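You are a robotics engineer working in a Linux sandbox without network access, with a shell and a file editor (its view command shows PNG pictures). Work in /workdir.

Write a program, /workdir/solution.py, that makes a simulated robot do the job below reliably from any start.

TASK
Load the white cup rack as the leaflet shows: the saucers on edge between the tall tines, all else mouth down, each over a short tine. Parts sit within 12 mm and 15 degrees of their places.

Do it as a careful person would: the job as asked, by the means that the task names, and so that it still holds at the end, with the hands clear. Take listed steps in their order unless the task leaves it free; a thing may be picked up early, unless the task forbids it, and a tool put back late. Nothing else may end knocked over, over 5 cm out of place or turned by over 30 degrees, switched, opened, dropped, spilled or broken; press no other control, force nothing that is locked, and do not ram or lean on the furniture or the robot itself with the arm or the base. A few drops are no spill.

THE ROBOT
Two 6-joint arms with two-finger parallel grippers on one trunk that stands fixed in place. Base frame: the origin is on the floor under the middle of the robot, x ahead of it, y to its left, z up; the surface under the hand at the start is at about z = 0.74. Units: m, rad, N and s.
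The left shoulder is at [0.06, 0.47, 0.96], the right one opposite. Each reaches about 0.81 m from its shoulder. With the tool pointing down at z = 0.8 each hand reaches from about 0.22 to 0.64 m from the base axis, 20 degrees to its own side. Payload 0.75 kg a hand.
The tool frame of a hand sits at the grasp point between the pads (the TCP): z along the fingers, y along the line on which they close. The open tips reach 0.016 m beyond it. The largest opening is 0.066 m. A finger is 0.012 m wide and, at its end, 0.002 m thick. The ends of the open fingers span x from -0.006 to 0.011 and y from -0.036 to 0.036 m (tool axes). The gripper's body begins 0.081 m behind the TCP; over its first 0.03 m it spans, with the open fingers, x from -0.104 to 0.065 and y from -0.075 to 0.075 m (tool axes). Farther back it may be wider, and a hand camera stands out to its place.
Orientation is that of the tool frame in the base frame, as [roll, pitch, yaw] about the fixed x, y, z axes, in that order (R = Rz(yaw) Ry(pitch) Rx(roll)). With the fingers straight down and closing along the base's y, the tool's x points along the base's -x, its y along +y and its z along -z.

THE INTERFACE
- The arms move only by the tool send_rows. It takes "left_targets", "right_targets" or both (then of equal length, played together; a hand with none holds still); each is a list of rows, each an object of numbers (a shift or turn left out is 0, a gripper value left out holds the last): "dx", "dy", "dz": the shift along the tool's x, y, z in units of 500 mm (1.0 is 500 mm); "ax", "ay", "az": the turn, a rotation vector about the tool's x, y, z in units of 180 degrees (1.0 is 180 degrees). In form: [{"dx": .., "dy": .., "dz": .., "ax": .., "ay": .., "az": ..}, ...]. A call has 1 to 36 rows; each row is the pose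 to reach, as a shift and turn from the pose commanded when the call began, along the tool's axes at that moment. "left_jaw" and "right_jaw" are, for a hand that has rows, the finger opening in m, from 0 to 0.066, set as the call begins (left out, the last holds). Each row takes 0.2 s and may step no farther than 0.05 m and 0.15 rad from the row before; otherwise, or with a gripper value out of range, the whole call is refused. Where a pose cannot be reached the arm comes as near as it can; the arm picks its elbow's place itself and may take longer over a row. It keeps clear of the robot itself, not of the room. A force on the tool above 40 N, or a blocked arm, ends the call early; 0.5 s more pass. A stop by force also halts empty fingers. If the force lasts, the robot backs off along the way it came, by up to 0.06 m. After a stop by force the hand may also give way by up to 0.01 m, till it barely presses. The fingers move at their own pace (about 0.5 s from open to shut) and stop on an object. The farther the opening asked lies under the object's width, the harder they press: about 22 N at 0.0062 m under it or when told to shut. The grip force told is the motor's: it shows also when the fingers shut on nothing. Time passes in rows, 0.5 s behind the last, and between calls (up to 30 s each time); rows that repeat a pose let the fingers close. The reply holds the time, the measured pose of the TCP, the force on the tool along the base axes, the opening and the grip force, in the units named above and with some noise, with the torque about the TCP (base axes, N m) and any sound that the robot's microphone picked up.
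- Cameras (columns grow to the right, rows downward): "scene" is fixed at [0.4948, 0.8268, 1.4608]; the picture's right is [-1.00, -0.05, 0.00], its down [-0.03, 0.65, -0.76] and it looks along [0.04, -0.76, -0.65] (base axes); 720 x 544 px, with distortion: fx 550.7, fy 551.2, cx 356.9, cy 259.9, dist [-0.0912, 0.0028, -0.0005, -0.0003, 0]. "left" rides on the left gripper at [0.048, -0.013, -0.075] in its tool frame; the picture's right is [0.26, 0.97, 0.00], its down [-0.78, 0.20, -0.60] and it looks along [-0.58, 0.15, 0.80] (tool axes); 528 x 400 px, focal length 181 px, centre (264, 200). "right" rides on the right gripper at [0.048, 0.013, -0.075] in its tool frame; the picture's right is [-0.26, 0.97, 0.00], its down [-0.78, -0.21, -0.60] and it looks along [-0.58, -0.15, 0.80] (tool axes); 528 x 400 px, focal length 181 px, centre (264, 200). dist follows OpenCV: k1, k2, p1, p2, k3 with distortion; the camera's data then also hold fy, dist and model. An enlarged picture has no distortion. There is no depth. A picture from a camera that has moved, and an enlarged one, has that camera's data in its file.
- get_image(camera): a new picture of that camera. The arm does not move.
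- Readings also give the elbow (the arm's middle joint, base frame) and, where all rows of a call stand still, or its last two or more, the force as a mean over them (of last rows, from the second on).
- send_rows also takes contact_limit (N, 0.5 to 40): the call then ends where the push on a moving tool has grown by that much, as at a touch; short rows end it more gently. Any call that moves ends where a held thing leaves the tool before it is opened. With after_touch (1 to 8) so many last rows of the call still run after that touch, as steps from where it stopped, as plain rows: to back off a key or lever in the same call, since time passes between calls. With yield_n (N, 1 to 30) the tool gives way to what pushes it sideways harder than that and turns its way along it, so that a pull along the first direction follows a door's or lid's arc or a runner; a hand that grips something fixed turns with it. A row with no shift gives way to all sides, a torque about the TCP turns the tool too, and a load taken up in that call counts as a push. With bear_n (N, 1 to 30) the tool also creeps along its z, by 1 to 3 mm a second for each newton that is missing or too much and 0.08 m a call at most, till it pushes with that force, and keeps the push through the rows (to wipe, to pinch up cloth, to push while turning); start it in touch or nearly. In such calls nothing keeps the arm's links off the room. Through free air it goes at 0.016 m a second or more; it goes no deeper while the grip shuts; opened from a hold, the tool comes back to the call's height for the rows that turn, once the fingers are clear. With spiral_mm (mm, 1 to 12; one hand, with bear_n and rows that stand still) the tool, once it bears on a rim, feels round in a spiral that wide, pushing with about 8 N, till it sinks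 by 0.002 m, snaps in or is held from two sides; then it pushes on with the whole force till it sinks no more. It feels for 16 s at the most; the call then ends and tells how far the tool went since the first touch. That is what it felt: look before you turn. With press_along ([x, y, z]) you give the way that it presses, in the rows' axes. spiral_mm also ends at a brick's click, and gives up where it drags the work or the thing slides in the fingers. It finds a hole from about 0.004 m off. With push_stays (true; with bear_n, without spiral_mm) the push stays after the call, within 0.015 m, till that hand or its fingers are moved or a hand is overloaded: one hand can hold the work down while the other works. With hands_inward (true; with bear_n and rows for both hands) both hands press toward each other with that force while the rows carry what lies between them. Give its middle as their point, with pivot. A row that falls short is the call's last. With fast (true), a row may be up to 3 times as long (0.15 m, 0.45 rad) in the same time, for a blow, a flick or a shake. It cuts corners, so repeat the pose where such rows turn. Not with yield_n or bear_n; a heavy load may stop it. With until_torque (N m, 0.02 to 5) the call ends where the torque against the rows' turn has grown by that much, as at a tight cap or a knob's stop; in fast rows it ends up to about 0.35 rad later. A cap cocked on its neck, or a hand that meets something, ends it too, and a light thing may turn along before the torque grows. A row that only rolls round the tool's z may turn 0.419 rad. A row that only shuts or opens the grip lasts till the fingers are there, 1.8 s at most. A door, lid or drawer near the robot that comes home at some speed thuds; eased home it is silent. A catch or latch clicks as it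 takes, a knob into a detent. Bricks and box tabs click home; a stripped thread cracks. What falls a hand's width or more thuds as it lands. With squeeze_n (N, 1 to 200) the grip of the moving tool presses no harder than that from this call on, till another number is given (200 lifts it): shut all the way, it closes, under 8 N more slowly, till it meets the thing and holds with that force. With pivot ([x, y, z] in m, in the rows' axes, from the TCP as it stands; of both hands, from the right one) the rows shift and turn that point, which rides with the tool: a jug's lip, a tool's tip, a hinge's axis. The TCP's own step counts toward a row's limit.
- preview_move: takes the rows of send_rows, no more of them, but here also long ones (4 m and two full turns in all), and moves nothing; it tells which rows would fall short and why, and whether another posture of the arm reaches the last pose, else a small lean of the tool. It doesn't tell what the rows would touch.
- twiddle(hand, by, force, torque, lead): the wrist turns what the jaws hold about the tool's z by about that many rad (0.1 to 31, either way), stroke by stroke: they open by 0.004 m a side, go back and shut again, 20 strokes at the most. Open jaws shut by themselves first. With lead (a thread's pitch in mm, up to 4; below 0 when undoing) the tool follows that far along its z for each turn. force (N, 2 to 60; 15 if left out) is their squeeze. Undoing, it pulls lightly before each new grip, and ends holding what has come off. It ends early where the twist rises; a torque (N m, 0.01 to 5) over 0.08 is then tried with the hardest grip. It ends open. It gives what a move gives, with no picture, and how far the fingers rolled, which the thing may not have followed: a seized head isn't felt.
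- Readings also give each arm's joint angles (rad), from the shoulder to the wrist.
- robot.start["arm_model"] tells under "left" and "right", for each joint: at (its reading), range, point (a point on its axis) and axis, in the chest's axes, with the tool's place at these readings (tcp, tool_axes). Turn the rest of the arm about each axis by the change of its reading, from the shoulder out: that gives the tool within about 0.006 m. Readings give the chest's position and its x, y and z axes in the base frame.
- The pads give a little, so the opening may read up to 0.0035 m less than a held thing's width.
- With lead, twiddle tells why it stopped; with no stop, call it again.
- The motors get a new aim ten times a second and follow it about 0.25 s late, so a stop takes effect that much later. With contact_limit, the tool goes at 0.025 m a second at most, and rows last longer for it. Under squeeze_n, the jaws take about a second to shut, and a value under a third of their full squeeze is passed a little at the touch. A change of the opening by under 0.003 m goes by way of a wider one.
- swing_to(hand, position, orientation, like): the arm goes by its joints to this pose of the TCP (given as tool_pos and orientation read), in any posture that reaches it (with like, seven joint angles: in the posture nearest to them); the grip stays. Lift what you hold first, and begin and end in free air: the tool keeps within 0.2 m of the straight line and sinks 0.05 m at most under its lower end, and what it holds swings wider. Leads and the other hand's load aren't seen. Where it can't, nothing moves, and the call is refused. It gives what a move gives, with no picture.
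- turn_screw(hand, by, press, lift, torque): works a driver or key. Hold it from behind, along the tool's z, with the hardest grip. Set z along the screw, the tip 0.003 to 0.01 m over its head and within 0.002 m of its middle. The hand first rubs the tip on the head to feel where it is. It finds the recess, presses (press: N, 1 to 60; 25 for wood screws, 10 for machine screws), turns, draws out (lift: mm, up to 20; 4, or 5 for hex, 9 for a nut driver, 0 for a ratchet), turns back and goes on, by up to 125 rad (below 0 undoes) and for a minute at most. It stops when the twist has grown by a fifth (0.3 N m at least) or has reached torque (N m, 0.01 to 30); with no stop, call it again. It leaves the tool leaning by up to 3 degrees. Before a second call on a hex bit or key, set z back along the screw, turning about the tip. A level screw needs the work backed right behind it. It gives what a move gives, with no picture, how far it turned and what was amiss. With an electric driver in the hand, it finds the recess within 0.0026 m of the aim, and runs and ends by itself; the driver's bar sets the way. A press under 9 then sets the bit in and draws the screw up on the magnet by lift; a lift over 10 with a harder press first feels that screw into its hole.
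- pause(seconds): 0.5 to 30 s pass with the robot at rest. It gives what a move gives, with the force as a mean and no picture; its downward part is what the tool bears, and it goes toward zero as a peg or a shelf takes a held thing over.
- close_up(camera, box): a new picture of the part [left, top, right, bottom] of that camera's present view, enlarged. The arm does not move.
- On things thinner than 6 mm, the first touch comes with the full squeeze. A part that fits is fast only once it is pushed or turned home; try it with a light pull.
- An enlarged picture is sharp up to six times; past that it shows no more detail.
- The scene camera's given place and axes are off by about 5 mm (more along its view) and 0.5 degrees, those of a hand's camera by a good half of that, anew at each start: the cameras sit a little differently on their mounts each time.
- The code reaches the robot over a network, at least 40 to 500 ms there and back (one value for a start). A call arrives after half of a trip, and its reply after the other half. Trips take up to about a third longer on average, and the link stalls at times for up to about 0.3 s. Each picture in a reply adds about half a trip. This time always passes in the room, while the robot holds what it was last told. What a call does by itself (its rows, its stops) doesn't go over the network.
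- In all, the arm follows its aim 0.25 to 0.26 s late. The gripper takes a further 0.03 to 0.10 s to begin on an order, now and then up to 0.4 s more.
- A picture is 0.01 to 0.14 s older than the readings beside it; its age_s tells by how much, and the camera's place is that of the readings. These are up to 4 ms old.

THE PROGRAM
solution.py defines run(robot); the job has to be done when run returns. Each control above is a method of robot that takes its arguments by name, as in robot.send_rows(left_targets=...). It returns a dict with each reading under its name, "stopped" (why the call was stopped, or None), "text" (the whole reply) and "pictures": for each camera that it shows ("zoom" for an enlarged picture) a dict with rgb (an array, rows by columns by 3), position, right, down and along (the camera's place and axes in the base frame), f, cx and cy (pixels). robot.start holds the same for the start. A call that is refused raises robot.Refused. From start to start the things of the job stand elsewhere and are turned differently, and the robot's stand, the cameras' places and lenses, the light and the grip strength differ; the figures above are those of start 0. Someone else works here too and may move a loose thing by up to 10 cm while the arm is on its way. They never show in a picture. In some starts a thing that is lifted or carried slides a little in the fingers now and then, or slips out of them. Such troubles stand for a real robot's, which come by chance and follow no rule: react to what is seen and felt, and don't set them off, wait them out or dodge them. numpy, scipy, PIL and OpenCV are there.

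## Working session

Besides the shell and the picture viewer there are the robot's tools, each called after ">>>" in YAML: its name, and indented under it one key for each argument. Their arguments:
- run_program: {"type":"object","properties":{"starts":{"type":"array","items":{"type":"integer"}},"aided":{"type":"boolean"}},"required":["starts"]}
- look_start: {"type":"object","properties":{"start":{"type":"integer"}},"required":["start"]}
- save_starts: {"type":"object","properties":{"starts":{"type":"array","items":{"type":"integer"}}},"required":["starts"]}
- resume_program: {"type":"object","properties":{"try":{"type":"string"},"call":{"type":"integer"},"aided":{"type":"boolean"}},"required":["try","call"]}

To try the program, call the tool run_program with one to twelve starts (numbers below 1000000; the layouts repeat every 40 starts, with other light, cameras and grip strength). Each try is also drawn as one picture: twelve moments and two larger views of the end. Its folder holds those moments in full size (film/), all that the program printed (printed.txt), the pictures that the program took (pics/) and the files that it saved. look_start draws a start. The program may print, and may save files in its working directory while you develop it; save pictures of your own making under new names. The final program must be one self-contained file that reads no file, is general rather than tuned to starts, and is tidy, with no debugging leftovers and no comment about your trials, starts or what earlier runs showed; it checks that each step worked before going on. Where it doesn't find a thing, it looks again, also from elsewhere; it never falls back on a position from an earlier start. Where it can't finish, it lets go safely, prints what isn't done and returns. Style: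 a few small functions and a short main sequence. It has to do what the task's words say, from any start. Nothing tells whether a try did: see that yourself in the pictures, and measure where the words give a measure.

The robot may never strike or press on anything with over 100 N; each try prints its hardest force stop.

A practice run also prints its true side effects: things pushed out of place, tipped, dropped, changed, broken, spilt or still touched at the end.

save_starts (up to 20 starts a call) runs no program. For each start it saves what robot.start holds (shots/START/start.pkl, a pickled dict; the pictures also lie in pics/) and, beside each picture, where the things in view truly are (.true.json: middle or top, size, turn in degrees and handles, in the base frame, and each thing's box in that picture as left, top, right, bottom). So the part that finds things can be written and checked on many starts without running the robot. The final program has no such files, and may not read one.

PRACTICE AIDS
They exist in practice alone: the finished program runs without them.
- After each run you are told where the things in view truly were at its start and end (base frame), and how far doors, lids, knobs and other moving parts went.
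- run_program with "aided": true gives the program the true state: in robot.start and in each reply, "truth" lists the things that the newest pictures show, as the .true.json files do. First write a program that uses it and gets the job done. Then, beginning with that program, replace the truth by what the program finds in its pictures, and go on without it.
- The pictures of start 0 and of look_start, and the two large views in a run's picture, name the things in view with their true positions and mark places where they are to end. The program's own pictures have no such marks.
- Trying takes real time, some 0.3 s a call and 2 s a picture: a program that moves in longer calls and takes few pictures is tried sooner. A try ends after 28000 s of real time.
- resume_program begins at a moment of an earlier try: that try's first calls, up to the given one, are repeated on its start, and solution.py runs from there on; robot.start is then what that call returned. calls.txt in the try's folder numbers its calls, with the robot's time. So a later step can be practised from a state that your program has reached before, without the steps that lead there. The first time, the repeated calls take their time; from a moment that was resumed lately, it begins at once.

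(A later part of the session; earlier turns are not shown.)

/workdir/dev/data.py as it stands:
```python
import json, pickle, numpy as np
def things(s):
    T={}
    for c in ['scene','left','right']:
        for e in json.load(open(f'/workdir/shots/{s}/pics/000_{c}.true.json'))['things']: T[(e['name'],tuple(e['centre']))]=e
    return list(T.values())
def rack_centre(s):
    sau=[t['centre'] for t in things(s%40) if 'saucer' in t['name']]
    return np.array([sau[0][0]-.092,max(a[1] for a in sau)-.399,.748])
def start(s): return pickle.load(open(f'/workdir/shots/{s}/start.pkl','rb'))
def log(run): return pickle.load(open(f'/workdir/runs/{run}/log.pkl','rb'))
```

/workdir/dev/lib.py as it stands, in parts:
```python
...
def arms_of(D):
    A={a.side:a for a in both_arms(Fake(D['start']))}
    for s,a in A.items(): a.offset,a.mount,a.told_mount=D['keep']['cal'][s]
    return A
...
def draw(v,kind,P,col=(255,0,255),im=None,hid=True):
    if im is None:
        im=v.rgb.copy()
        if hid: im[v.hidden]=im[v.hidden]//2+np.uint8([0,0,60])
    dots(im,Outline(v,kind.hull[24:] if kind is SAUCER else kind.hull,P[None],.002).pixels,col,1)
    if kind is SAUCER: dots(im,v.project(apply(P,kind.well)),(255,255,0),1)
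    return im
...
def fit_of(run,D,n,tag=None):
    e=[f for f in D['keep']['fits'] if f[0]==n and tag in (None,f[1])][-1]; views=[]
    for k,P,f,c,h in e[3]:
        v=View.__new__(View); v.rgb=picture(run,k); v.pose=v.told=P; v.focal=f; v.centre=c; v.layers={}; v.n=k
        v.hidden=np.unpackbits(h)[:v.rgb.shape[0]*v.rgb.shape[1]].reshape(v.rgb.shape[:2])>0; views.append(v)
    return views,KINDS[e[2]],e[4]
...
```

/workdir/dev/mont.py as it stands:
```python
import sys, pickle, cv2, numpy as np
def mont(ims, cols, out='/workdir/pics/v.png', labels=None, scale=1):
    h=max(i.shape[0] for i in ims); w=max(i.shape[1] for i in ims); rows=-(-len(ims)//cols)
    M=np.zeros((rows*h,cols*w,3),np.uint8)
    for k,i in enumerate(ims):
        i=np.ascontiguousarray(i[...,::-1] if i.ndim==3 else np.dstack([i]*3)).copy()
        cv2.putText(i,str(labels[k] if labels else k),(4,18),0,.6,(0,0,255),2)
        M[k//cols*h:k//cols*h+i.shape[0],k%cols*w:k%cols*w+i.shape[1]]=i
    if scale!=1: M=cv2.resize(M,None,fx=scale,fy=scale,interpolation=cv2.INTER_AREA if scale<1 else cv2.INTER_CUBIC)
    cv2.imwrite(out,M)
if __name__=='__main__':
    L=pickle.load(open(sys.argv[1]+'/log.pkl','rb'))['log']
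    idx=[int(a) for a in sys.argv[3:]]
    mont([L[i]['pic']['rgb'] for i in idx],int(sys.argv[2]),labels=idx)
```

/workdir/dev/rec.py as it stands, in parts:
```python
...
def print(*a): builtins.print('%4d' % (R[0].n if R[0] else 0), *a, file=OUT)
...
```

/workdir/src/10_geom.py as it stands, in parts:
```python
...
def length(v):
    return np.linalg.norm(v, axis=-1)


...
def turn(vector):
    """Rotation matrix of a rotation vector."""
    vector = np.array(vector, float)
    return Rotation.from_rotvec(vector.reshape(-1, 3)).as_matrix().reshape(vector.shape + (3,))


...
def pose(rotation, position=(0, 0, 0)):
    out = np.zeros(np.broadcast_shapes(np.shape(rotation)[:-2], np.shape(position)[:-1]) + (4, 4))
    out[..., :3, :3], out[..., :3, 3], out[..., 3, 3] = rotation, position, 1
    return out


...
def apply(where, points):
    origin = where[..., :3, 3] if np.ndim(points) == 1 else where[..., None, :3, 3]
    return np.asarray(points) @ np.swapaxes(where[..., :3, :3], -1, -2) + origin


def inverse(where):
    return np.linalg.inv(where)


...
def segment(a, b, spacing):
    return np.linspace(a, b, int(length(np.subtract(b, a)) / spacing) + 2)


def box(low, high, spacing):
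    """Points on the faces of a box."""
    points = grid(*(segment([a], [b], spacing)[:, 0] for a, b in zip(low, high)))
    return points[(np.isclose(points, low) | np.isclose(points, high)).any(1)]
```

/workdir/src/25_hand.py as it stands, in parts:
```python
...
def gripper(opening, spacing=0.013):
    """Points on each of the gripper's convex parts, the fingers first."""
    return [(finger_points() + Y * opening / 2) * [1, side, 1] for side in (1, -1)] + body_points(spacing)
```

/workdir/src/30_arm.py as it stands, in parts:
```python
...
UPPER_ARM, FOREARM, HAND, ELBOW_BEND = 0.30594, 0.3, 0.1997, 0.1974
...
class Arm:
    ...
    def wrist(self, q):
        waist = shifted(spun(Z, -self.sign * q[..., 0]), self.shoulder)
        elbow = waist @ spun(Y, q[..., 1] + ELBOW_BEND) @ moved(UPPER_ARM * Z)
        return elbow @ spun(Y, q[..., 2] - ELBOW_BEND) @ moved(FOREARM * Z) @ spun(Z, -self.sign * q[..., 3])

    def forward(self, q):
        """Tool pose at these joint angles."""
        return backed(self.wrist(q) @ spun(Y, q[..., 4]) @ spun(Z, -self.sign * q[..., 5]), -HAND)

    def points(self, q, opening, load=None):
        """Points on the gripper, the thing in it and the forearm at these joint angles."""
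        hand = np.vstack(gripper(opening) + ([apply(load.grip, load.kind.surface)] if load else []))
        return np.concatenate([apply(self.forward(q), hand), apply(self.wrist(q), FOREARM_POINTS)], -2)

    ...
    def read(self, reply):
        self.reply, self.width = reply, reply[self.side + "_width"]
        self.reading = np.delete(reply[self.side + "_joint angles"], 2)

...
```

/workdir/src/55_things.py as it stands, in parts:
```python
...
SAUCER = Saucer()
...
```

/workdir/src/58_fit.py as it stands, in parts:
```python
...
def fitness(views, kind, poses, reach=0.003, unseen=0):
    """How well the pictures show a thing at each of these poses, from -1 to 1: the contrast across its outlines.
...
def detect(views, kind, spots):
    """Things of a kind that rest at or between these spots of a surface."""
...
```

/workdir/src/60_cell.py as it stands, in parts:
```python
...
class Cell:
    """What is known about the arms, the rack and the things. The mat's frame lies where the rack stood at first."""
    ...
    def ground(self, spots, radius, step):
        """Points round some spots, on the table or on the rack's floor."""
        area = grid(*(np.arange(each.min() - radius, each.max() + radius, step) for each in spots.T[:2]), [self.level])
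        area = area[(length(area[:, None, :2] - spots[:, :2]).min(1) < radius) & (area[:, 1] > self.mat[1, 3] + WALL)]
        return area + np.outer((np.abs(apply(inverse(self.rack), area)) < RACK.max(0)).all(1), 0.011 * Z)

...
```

View /workdir/runs/024_start46/film.png

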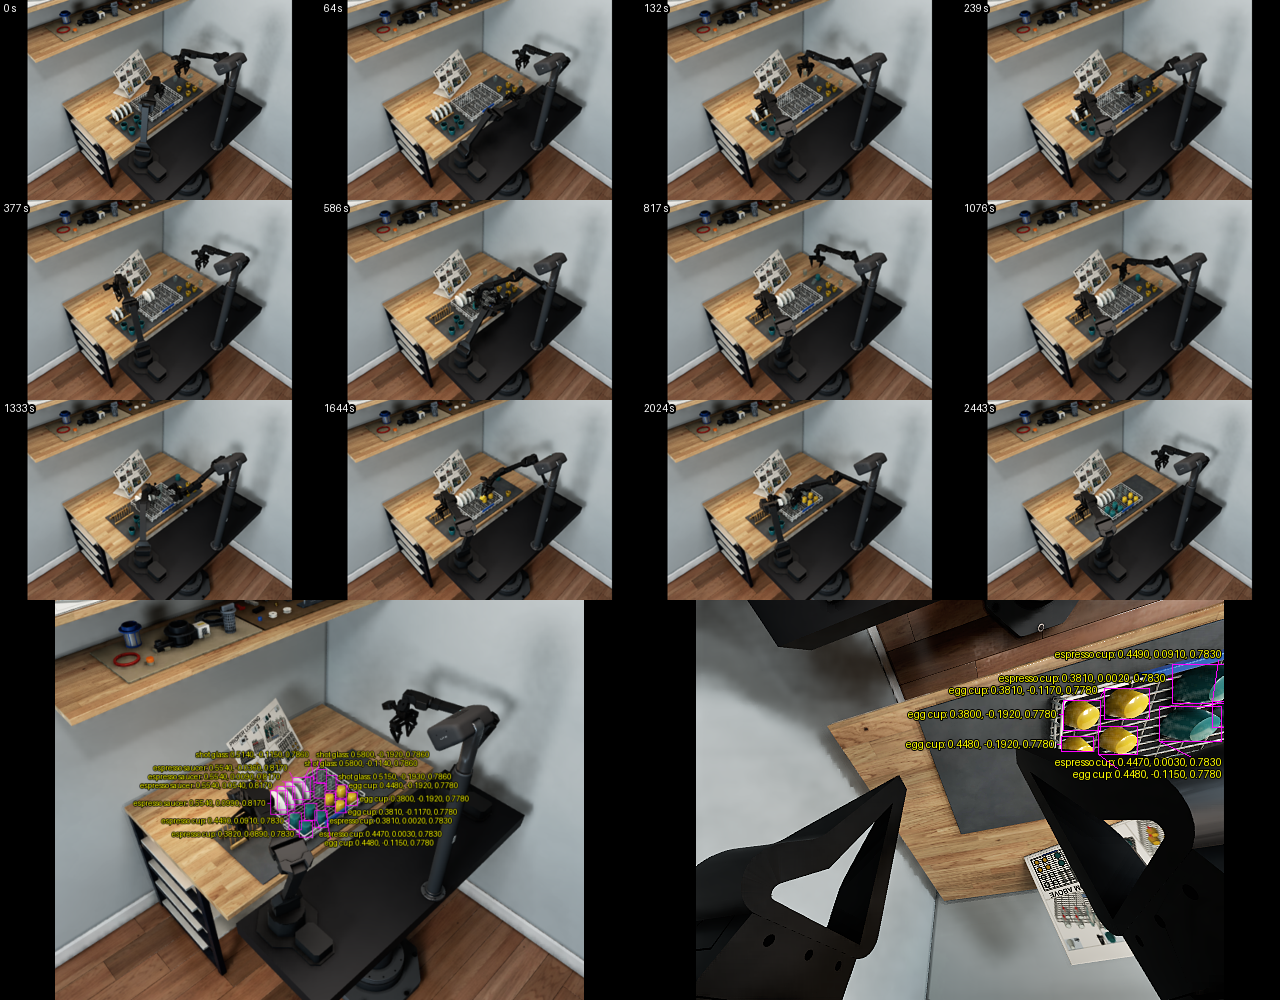

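```bash
cd /workdir && export OMP_NUM_THREADS=1 OPENBLAS_NUM_THREADS=1 && cat > /tmp/a.py <<'EOF'
exec(open('/workdir/dev/lib.py').read())
D=data.log('024_start46')
for n in list(range(250,271))+[376,377,378,379,380,381,382,383,384,385,386,387]:
    nm,k,o=D['log'][n-1]
    t=[l for l in o['text'].split('\n') if 'reach' in l or 'stopped' in l or 'clear' in l]
    print(n,nm,{a:b for a,b in k.items() if 'jaw' in a or a in('camera','hand')},o.get('left_tool_pos'),o.get('right_tool_pos'),str(t)[:330] if n in (264,267,270,378,386) else '')
EOF
python3 /tmp/a.py; sed -n '260,270p' runs/024_start46/calls.txt | cut -c1-150
```

```text
250 send_rows {} [0.2959, 0.4043, 1.0595] [0.4484, 0.0093, 0.8802] 
251 send_rows {'left_jaw': 0.066} [0.3095, -0.0283, 0.9243] [0.4484, 0.0081, 0.8765] 
252 send_rows {'left_jaw': 0.066} [0.3175, -0.0371, 0.9256] [0.4485, 0.0081, 0.8764] 
253 close_up {'camera': 'right'} None None 
254 close_up {'camera': 'left'} None None 
255 get_image {'camera': 'left'} None None 
256 get_image {'camera': 'right'} None None 
257 send_rows {} [0.3178, -0.0373, 0.9256] [0.4454, 0.008, 0.8561] 
258 send_rows {} [0.3178, -0.0373, 0.9255] [0.4462, 0.0075, 0.862] 
259 send_rows {} [0.3179, -0.0373, 0.9254] [0.4471, 0.0089, 0.866] 
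260 send_rows {} [0.3179, -0.0373, 0.9253] [0.446, 0.009, 0.8611] 
261 send_rows {} [0.318, -0.0373, 0.9251] [0.4458, 0.0091, 0.8162] 
262 send_rows {} [0.3181, -0.0372, 0.9248] [0.4456, 0.0089, 0.817] 
263 send_rows {} [0.3182, -0.0372, 0.9247] [0.4452, 0.0092, 0.8168] 
264 send_rows {} [0.3182, -0.0372, 0.9245] [0.4424, 0.0093, 0.7962] ['right hand out of reach, approached as far as the arm can: row 2 (row 2: the arm would meet the other arm; short by 0.012 m and 0.0 rad)']
265 send_rows {'left_jaw': 0.066} [0.3183, -0.0372, 0.9243] [0.4418, 0.0088, 0.7951] 
266 send_rows {'right_jaw': 0.0} [0.3185, -0.0371, 0.9243] [0.4417, 0.0085, 0.7945] 
267 send_rows {} [0.3185, -0.0371, 0.9242] [0.4415, 0.0084, 0.7941] ['left hand out of reach, approached as far as the arm can: row 1 (row 1: the arm would meet the other arm; short by 0.025 m and 0.035 rad)']
268 send_rows {'left_jaw': 0.066} [0.3186, -0.0372, 0.9242] [0.4413, 0.0085, 0.7938] 
269 send_rows {'right_jaw': 0.0} [0.3186, -0.0373, 0.9242] [0.4411, 0.0083, 0.7934] 
270 send_rows {} [0.3186, -0.0373, 0.9242] [0.4409, 0.0082, 0.7929] ['left hand out of reach, approached as far as the arm can: row 1 (row 1: the arm would meet the other arm; short by 0.03 m and 0.052 rad)']
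376 send_rows {} [0.3182, -0.0371, 0.9202] [0.6014, -0.4314, 0.8743] 
377 send_rows {} [0.3182, -0.0371, 0.9202] [0.6237, -0.4405, 0.8261] 
378 send_rows {} [0.3182, -0.0371, 0.9202] [0.6162, -0.4387, 0.8152] ['stopped in row 2 (right hand): the force on the tool passed its limit at 49 N (the readings are from after the stop); the commanded pose is now the measured one']
379 send_rows {'left_jaw': 0.066} [0.3182, -0.0371, 0.9202] [0.6166, -0.4388, 0.816] 
380 send_rows {'right_jaw': 0.0} [0.3182, -0.0371, 0.9202] [0.6169, -0.4388, 0.8162] 
381 send_rows {'left_jaw': 0.066} [0.2987, 0.405, 1.0612] [0.6178, -0.4388, 0.8162] 
382 swing_to {'hand': 'left'} [0.2968, 0.4038, 1.0612] [0.6179, -0.4388, 0.8162] 
383 swing_to {'hand': 'right'} [0.2966, 0.4037, 1.0611] [0.6167, -0.439, 0.8119] 
384 send_rows {} [0.2963, 0.4037, 1.0609] [0.6021, -0.4345, 0.867] 
385 send_rows {} [0.2963, 0.4042, 1.0608] [0.6203, -0.4447, 0.8175] 
386 send_rows {} [0.2961, 0.404, 1.0607] [0.6132, -0.4476, 0.7935] ['stopped in row 2 (right hand): the force on the tool passed its limit at 40 N (the readings are from after the stop); the commanded pose is now the measured one']
387 send_rows {'left_jaw': 0.066} [0.2962, 0.4039, 1.0607] [0.615, -0.4489, 0.7956] 
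260 574.0 s send_rows
261 575.4 s send_rows
262 576.4 s send_rows
263 577.5 s send_rows
264 578.6 s send_rows
265 580.0 s send_rows
266 581.4 s send_rows
267 582.3 s send_rows
268 583.6 s send_rows
269 585.0 s send_rows
270 585.9 s send_rows
```

```bash
cd /workdir && export OMP_NUM_THREADS=1 OPENBLAS_NUM_THREADS=1 && cat > /tmp/a.py <<'EOF'
exec(open('/workdir/dev/lib.py').read())
D=data.log('024_start46'); A=arms_of(D); L,Rr=A['left'],A['right']
def parts(a):
    q=a.joints; T=a.forward(q); g=gripper(a.width,0.006)
    names=['f1','f2','body','cam','wrist','d405']
    P={n:apply(T,p) for n,p in zip(names,g)}; P['fore']=apply(a.wrist(q),box([-0.03, -0.04, -FOREARM], [0.03, 0.04, 0.02], 0.008))
    el=apply(a.wrist(q),[0,0,-FOREARM]); P['upper']=segment(a.shoulder,el,0.005)
    return P
for n in [252,257,261,263,264,266,270,291]:
    o=D['log'][n-1][2]; L.read(o); Rr.read(o)
    a,b=parts(L),parts(Rr)
    d=sorted((cKDTree(a[i]).query(b[j])[0].min(),i,j) for i in a for j in b)[:4]
    print(n,[(round(1000*x),i,j) for x,i,j in d])
print(L.joints,Rr.joints); print(L.pose,Rr.pose)
for n in (264,267,270,292,320): print([l for l in D['log'][n-1][2]['text'].split('\n') if 'reach' in l][0][:300])
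EOF
python3 /tmp/a.py; ls runs/024_start46/film | head -20; grep -l "would meet" runs/*/log.pkl
```

```text
252 [(36, 'f1', 'cam'), (56, 'body', 'fore'), (58, 'f1', 'fore'), (58, 'f1', 'body')]
257 [(36, 'f1', 'cam'), (43, 'f1', 'body'), (49, 'f1', 'fore'), (50, 'f1', 'wrist')]
261 [(27, 'f1', 'fore'), (40, 'f1', 'wrist'), (47, 'body', 'fore'), (49, 'f2', 'cam')]
263 [(27, 'f1', 'fore'), (41, 'f1', 'wrist'), (46, 'body', 'fore'), (48, 'f2', 'cam')]
264 [(16, 'f1', 'fore'), (33, 'f1', 'wrist'), (44, 'body', 'fore'), (48, 'f2', 'cam')]
266 [(14, 'f1', 'fore'), (32, 'f1', 'wrist'), (44, 'body', 'fore'), (48, 'f2', 'cam')]
270 [(14, 'f1', 'fore'), (32, 'f1', 'wrist'), (44, 'body', 'fore'), (48, 'f2', 'cam')]
291 [(12, 'f1', 'fore'), (31, 'f1', 'wrist'), (43, 'body', 'fore'), (48, 'f2', 'cam')]
[ 1.446   0.8564  1.1889 -1.3393  1.4311  0.4268] [ 0.9138  0.9358  0.9967 -0.0848  0.9543  0.0497]
[[-0.0962  0.2672  0.9588  0.318 ]
 [ 0.995  -0.0009  0.1001 -0.0387]
 [ 0.0276  0.9636 -0.2657  0.9211]
 [ 0.      0.      0.      1.    ]] [[-0.5913 -0.7788  0.2093  0.4426]
 [-0.7655  0.6237  0.1582  0.0032]
 [-0.2537 -0.0667 -0.965   0.7908]
 [ 0.      0.      0.      1.    ]]
right hand out of reach, approached as far as the arm can: row 2 (row 2: the arm would meet the other arm; short by 0.012 m and 0.0 rad)
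left hand out of reach, approached as far as the arm can: row 1 (row 1: the arm would meet the other arm; short by 0.025 m and 0.035 rad)
left hand out of reach, approached as far as the arm can: row 1 (row 1: the arm would meet the other arm; short by 0.03 m and 0.052 rad)
left hand out of reach, approached as far as the arm can: row 1 (row 1: the arm would meet the other arm; short by 0.029 m and 0.052 rad)
left hand out of reach, approached as far as the arm can: row 1 (row 1: the arm would meet the other arm; short by 0.038 m and 0.087 rad)
00_0s.png
01_64s.png
02_132s.png
03_239s.png
04_377s.png
05_586s.png
06_817s.png
07_1076s.png
08_1333s.png
09_1644s.png
10_2024s.png
11_2443s.png
runs/016_start1/log.pkl
runs/020_start1/log.pkl
runs/020_start7/log.pkl
runs/023_start13/log.pkl
runs/024_start46/log.pkl
```

```bash
cd /workdir && export OMP_NUM_THREADS=1 OPENBLAS_NUM_THREADS=1 && cat > /tmp/a.py <<'EOF'
exec(open('/workdir/dev/lib.py').read())
def parts(a):
    q=a.joints; T=a.forward(q); g=gripper(a.width,0.008)
    names=['f1','f2','body','cam','wrist','d405']
    P={n:apply(T,p) for n,p in zip(names,g)}; P['fore']=apply(a.wrist(q),box([-0.03, -0.04, -FOREARM], [0.03, 0.04, 0.02], 0.012))
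    el=apply(a.wrist(q),[0,0,-FOREARM]); P['upper']=segment(a.shoulder,el,0.005)
    return P
for run in ['016_start1','020_start1','020_start7','023_start13']:
    D=data.log(run); A=arms_of(D); L,Rr=A['left'],A['right']; c=0
    for n,(nm,k,o) in enumerate(D['log'],1):
        if 'would meet' in o['text'] and c<3:
            c+=1; L.read(o); Rr.read(o); a,b=parts(L),parts(Rr)
            d=sorted((cKDTree(a[i]).query(b[j])[0].min(),i,j) for i in a for j in b)[:2]
            print(run,n,[(round(1000*x),i,j) for x,i,j in d],[l for l in o['text'].split('\n') if 'would meet' in l][0][:170].replace('out of reach, approached as far as the arm can',''))
# closest approaches that were allowed
rows=[]
for r in sorted(glob.glob('/workdir/runs/024_*')):
    run=r.split('/')[-1]; D=data.log(run); A=arms_of(D); L,Rr=A['left'],A['right']
    if run=='024_start46': continue
    for n,(nm,k,o) in enumerate(D['log'],1):
        if nm=='send_rows' and n>60:
            L.read(o); Rr.read(o)
            if length(L.pose[:3,3]-Rr.pose[:3,3])>.3: continue
            a,b=parts(L),parts(Rr)
            rows.append(min((cKDTree(a[i]).query(b[j])[0].min(),i,j,run,n) for i in a for j in b if {i,j}&{'fore','upper'}))
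rows.sort(); seen=set()
for x in rows[:200]:
    if (x[3],x[4]//20) not in seen: seen.add((x[3],x[4]//20)); print(round(1000*x[0]),*x[1:])
EOF
python3 /tmp/a.py | head -50
```

```text
016_start1 263 [(50, 'f2', 'f1'), (54, 'f1', 'f1')] left hand : row 5 (row 5: the arm would meet the robot's body; short by 0.013 m and 0.0 rad)
020_start1 844 [(33, 'body', 'f2'), (62, 'f2', 'f2')] right hand : row 28 (row 28: the arm would meet the robot's body; short by 0.008 m and 0.017 rad)
020_start1 850 [(34, 'body', 'f2'), (63, 'f2', 'f2')] right hand : row 28 (row 28: the arm would meet the robot's body; short by 0.011 m and 0.035 rad)
020_start1 856 [(35, 'body', 'f2'), (63, 'f2', 'f2')] right hand : row 29 (row 29: the arm would meet the robot's body; short by 0.003 m and 0.0 rad)
020_start7 213 [(51, 'f1', 'd405'), (89, 'body', 'd405')] right hand : row 19 (row 19: the arm would meet the robot's body; short by 0.004 m and 0.052 rad)
020_start7 222 [(68, 'f1', 'd405'), (73, 'body', 'd405')] right hand : row 13 (row 13: the arm would meet the robot's body; short by 0.007 m and 0.052 rad)
023_start13 297 [(2, 'wrist', 'body'), (3, 'fore', 'body')] left hand : row 2 (row 2: the arm would meet the other arm; short by 0.003 m and 0.017 rad)
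21 d405 fore 024_start57 82
37 f1 fore 024_start57 691
41 d405 fore 024_start57 105
43 f2 fore 024_start52 967
43 f2 fore 024_start57 611
43 f1 fore 024_start60 618
45 f1 fore 024_start57 1021
45 f1 fore 024_start57 1018
46 f1 fore 024_start51 703
51 f2 fore 024_start51 799
51 f1 fore 024_start52 696
52 fore f1 024_start52 142
53 f2 fore 024_start48 804
54 d405 fore 024_start57 79
54 f1 fore 024_start56 517
56 d405 fore 024_start56 764
56 fore f1 024_start52 133
57 f1 fore 024_start59 764
58 f1 fore 024_start57 795
58 f1 fore 024_start56 464
59 f1 fore 024_start52 854
60 f1 fore 024_start51 609
61 f1 fore 024_start51 699
64 f1 fore 024_start58 576
66 f1 fore 024_start48 540
67 f2 fore 024_start57 454
68 f1 fore 024_start48 537
70 f2 fore 024_start48 799
73 f1 fore 024_start57 907
74 fore f1 024_start60 201
74 f1 fore 024_start56 790
74 f1 fore 024_start52 630
75 f1 fore 024_start48 590
76 fore f2 024_start60 722
76 f1 fore 024_start59 756
77 f1 fore 024_start60 634
77 fore f2 024_start56 397
77 fore f2 024_start56 400
77 f1 fore 024_start59 498
77 f1 fore 024_start59 501
78 f1 fore 024_start56 459
79 fore d405 024_start56 264
81 fore f1 024_start60 199
```

```bash
cd /workdir && export OMP_NUM_THREADS=1 OPENBLAS_NUM_THREADS=1 && awk '$1>=249 && $1<=345' runs/024_start57/out.txt | cut -c1-200; cat > /tmp/a.py <<'EOF'
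exec(open('/workdir/dev/lib.py').read())
D=data.log('024_start57'); A=arms_of(D); fix=D['keep']['fix']; rk=inverse(D['keep']['rack']); last=None
for n in range(200,340):
    nm,k,o=D['log'][n-1]
    if 'left_width' in o: [a.read(o) for a in A.values()]
    c=[t for t in o.get('truth') or [] if t['name']=='espresso cup' and length(apply(rk@fix,t['centre'])-[-.033,.29,.028])<.02]
    if c:
        p=apply(fix,c[0]['centre']); s=str(((1000*apply(rk,p)).round(1),c[0]['tilt'],c[0]['yaw']))
        if s!=last: print(n,nm,s,[round(1000*length(a.points(a.joints,a.width)-p).min()) for a in A.values()],(1000*apply(rk,A['left'].pose[:3,3])).round())
        last=s
EOF
python3 /tmp/a.py
```

```text
 249   verified aucer [-0.5  1.3 -0.1  0.1 -2.2  0.1] fit 0.53 true-est [0.2 0.2 1.1] tilt true 91 est 90 yaw 1
 249 ==== load espresso cup [-33.   53.5  35. ] t 517
 254 scan o cup [-117.  380.   28.] 0.57 t1; o cup [-24. 381.  28.] 0.54 t3;
 257   refined [  0.5  -0.1   0.   -0.    0.  -18.4] fit 0.59 true-est [-1.3 -0.6 -1.2] tilt true 0 est 3 yaw -90
 259   before closing left true-est [ 0.5 -1.4  1.1](tool) tilt true 0 est 3 yaw -90
 260   closed left w 50.7 phi 0 h 1 off 0.3 tool tilt 3 true-est [1.1 0.5 1.2](tool) tilt true 0 est 3 yaw -89
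 261  handover
 265   check left w 50.6 moved [ 0.9 -0.4 -0.2  0.5 -1.7  2.6] phi 2 h 1 off 1.4 fit 0.49 true-est [-0.2 -0.2  0.6](tool) tilt true 93 est 90 yaw 3
 271   before closing right true-est [-1.9  0.1  0.4](tool) tilt true 93 est 90 yaw 3
 272   closed right w 50.9 phi 150 h 3 off 1.4 tool tilt 60 true-est [-1.9 -0.4  0.4](tool) tilt true 92 est 90 yaw 3
 275  put
 277    MOVED espresso cup [-32. 290.  28.] tilt 2 tools at [147, 260]
 279   check right w 50.8 moved [-2.3  0.1  1.2  0.3 -5.5  4.1] phi 155 h 2 off 3.5 fit 0.56 true-est [-0.3 -0.6 -1.1](tool) tilt true 177 est 175 yaw 179
 288   letting go true-est [-0.2 -0.6  0.7] tilt true 177 est 180 yaw -178
 289    MOVED espresso cup [-28. 288.  28.] tilt 3 tools at [146, 238]
 292   verified o cup [ -0.1  -2.   -1.7   0.1  -0.4 -11. ] fit 0.60 true-est [ 0.1 -0.5  1.7] tilt true 180 est 180 yaw -178
 292 ==== load espresso cup [-33.  141.5  35. ] t 609
 297 scan o cup [-116.  381.   28.] 0.56 t3; o cup [-131.  271.   29.] 0.61 t2;
 300   refined [-0.8 -0.3  0.  -0.   0.   3.2] fit 0.62 true-est [-0.6 -0.6 -0.9] tilt true 0 est 3 yaw -90
 302   before closing left true-est [ 0.3 -0.8  0.9](tool) tilt true 0 est 3 yaw -90
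 303   closed left w 51.7 phi 0 h 1 off 1.1 tool tilt 3 true-est [-0.2  0.4  0.9](tool) tilt true 0 est 3 yaw -90
 304  handover
 308   check left w 51.7 moved [-3.7 -1.   1.  -2.1 -1.5 -4.2] phi 2 h 2 off 1.9 fit 0.47 true-est [ 1.3  0.6 -0.5](tool) tilt true 47 est 43 yaw -53
 312   before closing right true-est [0.9 0.3 0.5](tool) tilt true 47 est 43 yaw -53
 313   closed right w 51.6 phi 90 h 1 off 0.3 tool tilt 47 true-est [-0.4  0.6  2. ](tool) tilt true 47 est 43 yaw -53
 316  handover
 318    MOVED espresso cup [-30. 284.  29.] tilt 6 tools at [174, 308]
 320   check right w 51.6 moved [-0.4 -0.6  2.8  0.8  5.6 -0.9] phi 95 h 1 off 2.4 fit 0.50 true-est [ 1.7 -0.  -0. ](tool) tilt true 94 est 94 yaw -86
 325   before closing left true-est [-2.9 -1.5  0.2](tool) tilt true 94 est 94 yaw -86
 326   closed left w 51.0 phi 166 h -10 off 1.7 tool tilt 76 true-est [-2.9  0.8  0.2](tool) tilt true 95 est 94 yaw -85
 329  put
 334   check left w 49.8 moved [-6.4  1.8  0.8  1.9 -0.5  7.7] phi 166 h -9 off 4.6 fit 0.61 true-est [ 0.2 -0.3 -1.1](tool) tilt true 180 est 179 yaw 14
200 send_rows (array([-35., 293.,  27.]), 0, 138.0) [211, 346] [ 44. 105. 166.]
277 send_rows (array([-32., 290.,  28.]), 2, 142.0) [29, 230] [-38. 200. 145.]
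278 close_up (array([-31., 290.,  28.]), 2, 142.0) [29, 230] [-38. 200. 145.]
282 send_rows (array([-30., 289.,  28.]), 2, 142.0) [29, 226] [-37. 200. 144.]
284 send_rows (array([-30., 289.,  28.]), 3, 142.0) [29, 216] [-36. 200. 143.]
285 send_rows (array([-29., 289.,  28.]), 3, 142.0) [29, 216] [-36. 199. 144.]
288 get_image (array([-29., 288.,  28.]), 3, 142.0) [30, 211] [-36. 199. 144.]
289 send_rows (array([-28., 288.,  28.]), 3, 142.0) [29, 207] [-36. 198. 144.]
293 send_rows (array([-27., 287.,  28.]), 4, 142.0) [30, 684] [-36. 198. 143.]
294 send_rows (array([-27., 285.,  27.]), 0, 140.0) [204, 683] [-76. 452. 188.]
318 send_rows (array([-30., 284.,  29.]), 6, 142.0) [23, 283] [-36. 150. 141.]
321 send_rows (array([-29., 287.,  27.]), 0, 149.0) [153, 286] [-127.  158.  129.]
```

```bash
cd /workdir && export OMP_NUM_THREADS=1 OPENBLAS_NUM_THREADS=1 && cat > /tmp/a.py <<'EOF'
exec(open('/workdir/dev/lib.py').read())
for r in sorted(glob.glob('/workdir/runs/024_*')+glob.glob('/workdir/runs/021_*')):
    run=r.split('/')[-1]; D=data.log(run); S=D['keep']['snap']; out=[]
    for n in sorted(S):
        s=S[n]; c=[sum(t['kind']==k for t in s['things']+[l for l in s['loads'] if l]) for k in range(4)]
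        c=''.join(map(str,c))
        if not out or out[-1][1]!=c: out.append((n,c))
    print(run,*['%d:%s'%x for x in out])
D=data.log('024_start57')
f=[f for f in D['keep']['fits'] if f[1]=='scan'][0]
views,kind,_=fit_of('024_start57',D,f[0],'scan')
ims=[v.rgb for v in views]
f=[f for f in D['keep']['fits'] if f[1]=='scan' and f[0]==254][0]
views,kind,_=fit_of('024_start57',D,f[0],'scan')
ims+=[v.rgb for v in views]
cv2.imwrite('/workdir/pics/v.png',np.vstack([np.hstack(ims[:2]),np.hstack(ims[2:])])[...,::-1])
EOF
python3 /tmp/a.py
```

```text
021_start1 59:0000 73:3100 135:4200 198:4300 239:4400 425:4444
021_start21 60:0000 74:4200 211:4300 250:4400 372:4444
021_start24 63:0000 77:3200 126:4200 230:4300 339:4400 437:4444
021_start26 59:0000 73:3200 141:4200 216:4400 460:4444
021_start31 58:0000 72:4200 223:4300 312:4400 447:4444
021_start32 59:0000 73:4200 214:4300 255:4400 379:4444
021_start35 60:0000 74:2200 115:3200 159:4200 229:4300 308:4400 415:4443 653:4444
021_start9 59:0000 73:4200 194:4300 268:4400 418:4434 541:4444
024_start46 59:0000 75:4200 233:4300 420:4344 901:4444
024_start48 59:0000 73:4200 236:4300 278:4400 420:4444
024_start51 58:0000 72:3200 144:4200 218:4300 259:4400 422:4444
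024_start52 59:0000 74:2200 119:3200 155:4200 239:4300 287:4400 542:4444
024_start56 59:0000 73:4100 204:4300 255:4400 426:4444
024_start57 58:0000 72:4100 261:4200 304:4300 363:4400 513:4434 745:4444
024_start58 60:0000 74:2200 107:3200 141:4200 201:4300 244:4400 404:4433 540:4444
024_start59 58:0000 72:2200 107:3200 145:4200 211:4300 256:4400 433:4444
024_start60 60:0000 75:1200 115:4200 219:4300 263:4400 434:4444
```

View /workdir/pics/v.png

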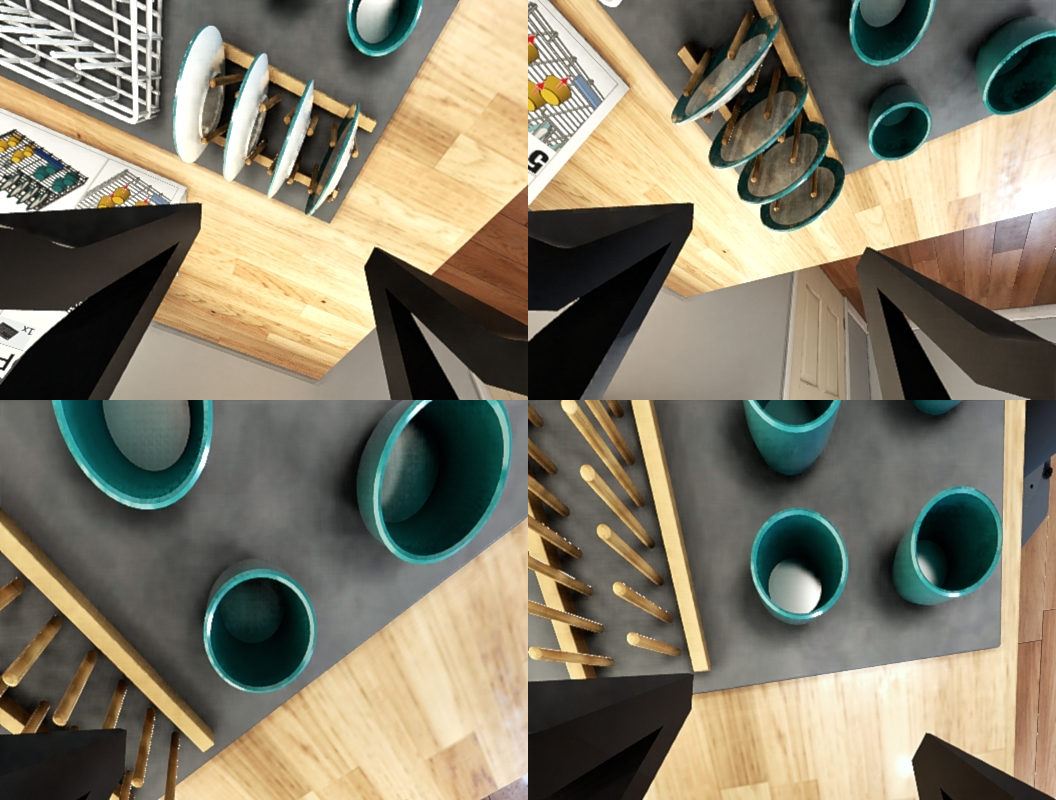

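```bash
cd /workdir && export OMP_NUM_THREADS=1 OPENBLAS_NUM_THREADS=1 && for s in 60 58 59 52; do grep -m4 "scan" runs/024_start$s/out.txt | cut -c1-200; done; cat > /tmp/a.py <<'EOF'
exec(open('/workdir/dev/lib.py').read())
ims=[]
for s in (60,58):
    run='024_start%d'%s; D=data.log(run); fix=D['keep']['fix']
    T=[apply(fix,t['centre']) for t in D['start']['truth'] if 'saucer' in t['name']]
    for f in [f for f in D['keep']['fits'] if f[1]=='scan'][:2]:
        views,kind,P=fit_of(run,D,f[0],'scan')
        poses=np.array([pose(turn(np.pi/2*X),p) for p in T])
        print(s,f[0],fitness(views,SAUCER,poses).round(2),fitness(views,SAUCER,poses,.009).round(2),fitness(views,SAUCER,poses,.006,unseen=1).round(2),[fitness([v],SAUCER,poses).round(2) for v in views])
        row=[]
        for v in views:
            im=v.rgb.copy()
            for p in P: draw(v,SAUCER,p,im=im)
            row.append(cv2.resize(im,None,fx=.75,fy=.75,interpolation=cv2.INTER_AREA))
        ims.append(np.hstack(row))
cv2.imwrite('/workdir/pics/v.png',np.vstack([np.hstack(ims[:2]),np.hstack(ims[2:])])[...,::-1])
EOF
python3 /tmp/a.py
```

```text
  64 scan aucer [ 90. 399.  61.] 0.44 t89;
  68 scan aucer [ 91. 399.  60.] 0.53 t89;
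 105 scan aucer [ 90. 353.  63.] 0.49 t89; aucer [ 91. 261.  61.] 0.44 t90; aucer [ 91. 306.  61.] 0.54 t89;
 109 scan aucer [ 91. 261.  61.] 0.44 t90; aucer [ 90. 306.  60.] 0.57 t89; aucer [ 91. 353.  60.] 0.45 t90;
  64 scan aucer [ 91. 399.  62.] 0.47 t89; aucer [ 90. 353.  61.] 0.43 t88;
  68 scan aucer [ 91. 399.  60.] 0.55 t89; aucer [ 91. 353.  59.] 0.59 t89;
 101 scan aucer [ 91. 353.  61.] 0.58 t89; aucer [ 91. 307.  60.] 0.56 t89;
 135 scan aucer [ 91. 307.  61.] 0.59 t89; aucer [ 91. 260.  60.] 0.54 t88;
  62 scan aucer [ 89. 399.  60.] 0.49 t89; aucer [ 89. 353.  60.] 0.46 t88;
  66 scan aucer [ 88. 399.  60.] 0.57 t89; aucer [ 89. 353.  59.] 0.55 t88;
 101 scan aucer [ 89. 353.  61.] 0.58 t89; aucer [ 89. 307.  59.] 0.57 t88;
 139 scan aucer [ 89. 307.  60.] 0.58 t89; aucer [ 89. 261.  60.] 0.57 t88;
  63 scan aucer [ 90. 401.  55.] 0.42 t89;
  67 scan aucer [ 90. 402.  56.] 0.54 t89; aucer [ 90. 355.  55.] 0.56 t88;
 113 scan aucer [ 91. 356.  55.] 0.52 t89; aucer [ 91. 309.  55.] 0.57 t88;
 149 scan aucer [ 90. 309.  57.] 0.52 t88; aucer [ 90. 263.  56.] 0.54 t87;
60 64 [0.44 0.2  0.24 0.2 ] [0.5  0.25 0.55 0.48] [0.67 0.53 0.71 0.7 ] [array([0.38, 0.28, 0.46, 0.37]), array([0.51, 0.15, 0.1 , 0.05])]
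60 68 [ 0.48  0.33 -0.05  0.  ] [0.62 0.33 0.26 0.  ] [0.81 0.65 0.84 1.  ] [array([ 0.51,  0.36, -0.06,  0.  ]), array([0.45, 0.3 , 0.  , 0.  ])]
58 64 [0.45 0.25 0.24 0.2 ] [0.56 0.34 0.58 0.51] [0.74 0.63 0.76 0.72] [array([0.39, 0.33, 0.48, 0.38]), array([0.52, 0.2 , 0.08, 0.04])]
58 68 [0.5  0.42 0.02 0.  ] [0.67 0.39 0.22 0.  ] [0.86 0.68 0.78 1.  ] [array([0.52, 0.41, 0.03, 0.  ]), array([0.48, 0.42, 0.  , 0.  ])]
```

View /workdir/pics/v.png

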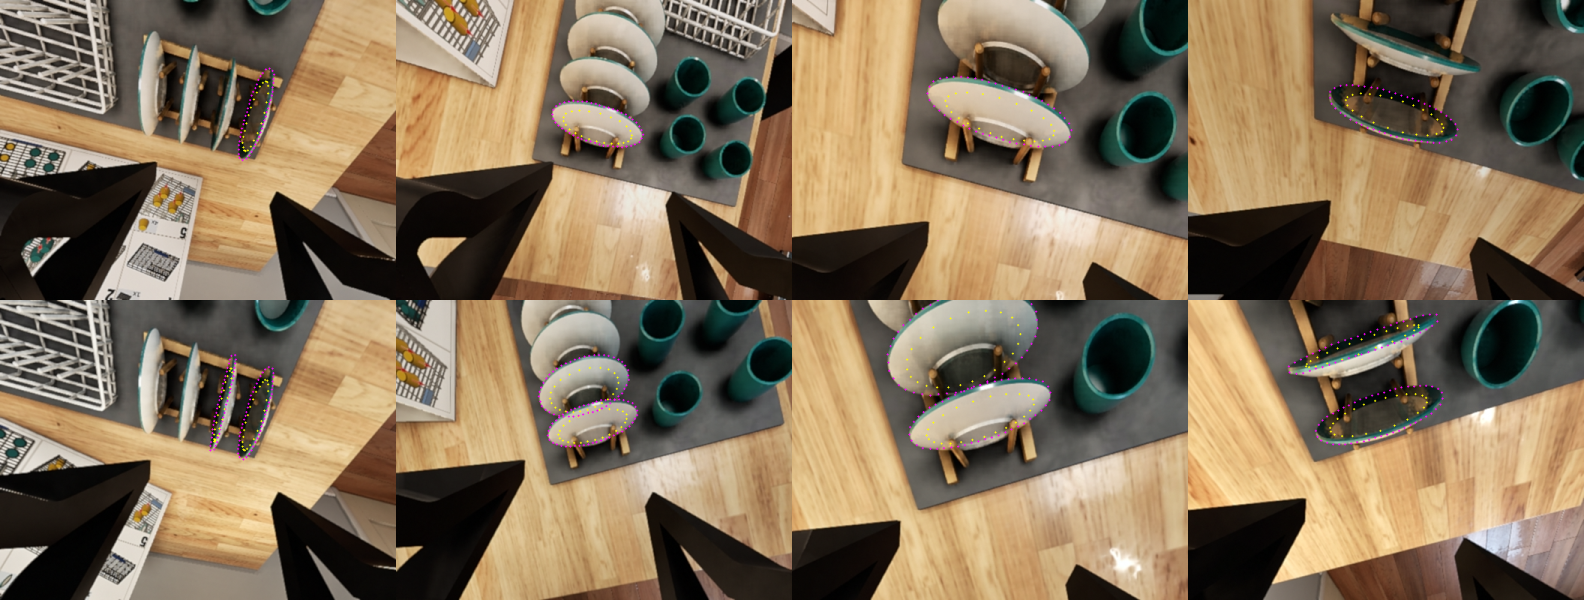

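```bash
cd /workdir && export OMP_NUM_THREADS=1 OPENBLAS_NUM_THREADS=1 && cat > /tmp/a.py <<'EOF'
exec(open('/workdir/dev/lib.py').read())
import time
for r in sorted(glob.glob('/workdir/runs/024_*')+glob.glob('/workdir/runs/021_*')):
    run=r.split('/')[-1]; D=data.log(run); fix=D['keep']['fix']; rack=D['keep']['rack']
    T=np.array([apply(fix,t['centre']) for t in D['start']['truth'] if 'saucer' in t['name']])
    f=[f for f in D['keep']['fits'] if f[1]=='scan'][0]
    views,kind,P=fit_of(run,D,f[0],'scan'); spot=apply(rack,[.09,.33,.03])
    cell=Cell.__new__(Cell); cell.rack=cell.mat=rack; cell.level=rack[2,3]-.003
    t0=time.process_time(); out=[]
    for vs in ([views[0]],[views[1]]):
        th=detect(vs,SAUCER,cell.ground(spot[None],.18,SAUCER.step))
        out.append(' '.join('%.2f/%d'%(t.seen,1000*length(T-t.middle).min()) for t in th))
    print(run,[(1000*(v.eye-spot)).round().astype(int).tolist() for v in views],len(P),'|',' | '.join(out),'%.0fs'%(time.process_time()-t0))
EOF
python3 /tmp/a.py
```

```text
021_start1 [[-87, -1, 319], [1, 164, 287]] 3 | 0.43/5 0.51/2 0.43/6 0.44/5 0.33/28 0.43/7 0.32/2 | 0.58/2 3s
021_start21 [[-79, 32, 318], [11, -2, 329]] 4 | 0.53/4 0.49/4 0.53/6 0.45/4 0.52/6 | 0.55/4 0.51/3 0.52/6 0.45/3 3s
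021_start24 [[-85, -2, 318], [2, 163, 287]] 2 | 0.51/3 0.54/7 0.48/2 0.42/13 0.45/4 0.44/4 | 0.59/0 3s
021_start26 [[-83, -1, 319], [1, 164, 287]] 3 | 0.55/2 0.44/3 0.49/5 0.54/6 0.39/23 0.37/17 0.43/11 | 0.59/2 3s
021_start31 [[-79, 33, 320], [-64, -153, 286]] 4 | 0.54/8 0.52/5 0.54/4 0.48/2 0.52/6 0.35/20 0.42/13 | 0.59/5 0.45/4 0.42/13 0.35/6 3s
021_start32 [[-79, 32, 320], [12, -4, 329]] 4 | 0.51/6 0.47/3 0.49/3 0.48/1 0.31/24 0.36/15 | 0.48/3 0.55/4 0.53/1 0.43/1 0.47/3 3s
021_start35 [[-78, 31, 320], [62, 154, 286]] 2 | 0.50/3 0.47/4 0.54/2 0.48/3 0.30/26 0.52/5 0.52/2 | 0.56/0 3s
021_start9 [[-79, 32, 321], [12, -3, 329]] 4 | 0.52/1 0.50/4 0.52/3 0.48/1 0.33/21 0.38/12 0.33/9 | 0.59/1 0.48/1 0.56/2 0.53/7 0.43/7 3s
024_start46 [[-78, 32, 318], [12, -5, 330]] 4 | 0.54/5 0.53/2 0.52/3 0.48/0 0.31/20 0.35/17 0.41/14 | 0.53/2 0.52/1 0.50/6 0.36/20 0.43/4 0.35/26 3s
024_start48 [[-78, 32, 319], [8, -9, 330]] 4 | 0.48/3 0.54/6 0.53/2 0.46/1 0.41/10 | 0.58/2 0.55/1 0.52/1 0.46/1 3s
024_start51 [[-86, 2, 318], [-2, 165, 285]] 3 | 0.48/5 0.53/1 0.52/3 0.49/8 0.40/16 0.44/9 0.38/20 | 0.58/2 3s
024_start52 [[-82, 0, 318], [-1, 165, 285]] 1 | 0.50/5 0.39/5 0.41/7 0.31/26 | 0.53/5 3s
024_start56 [[-86, 0, 319], [1, 166, 286]] 3 | 0.50/2 0.46/3 0.56/5 0.57/10 0.41/12 | 0.56/1 3s
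024_start57 [[-79, 34, 320], [-115, -118, 283]] 4 | 0.53/4 0.49/2 0.48/1 0.57/4 0.35/13 0.35/14 | 0.49/1 0.58/7 0.45/10 0.54/10 3s
024_start58 [[-86, 1, 320], [0, 167, 285]] 2 | 0.51/1 0.41/4 0.43/4 0.40/2 0.30/34 0.48/14 | 0.55/1 4s
024_start59 [[-86, -1, 320], [1, 165, 286]] 2 | 0.45/4 0.42/7 0.53/2 0.55/7 0.38/11 0.49/17 0.32/22 | 0.55/2 4s
024_start60 [[-86, 0, 319], [-2, 167, 284]] 1 | 0.41/3 0.50/4 0.45/5 0.40/2 0.38/9 | 0.54/0 3s
```

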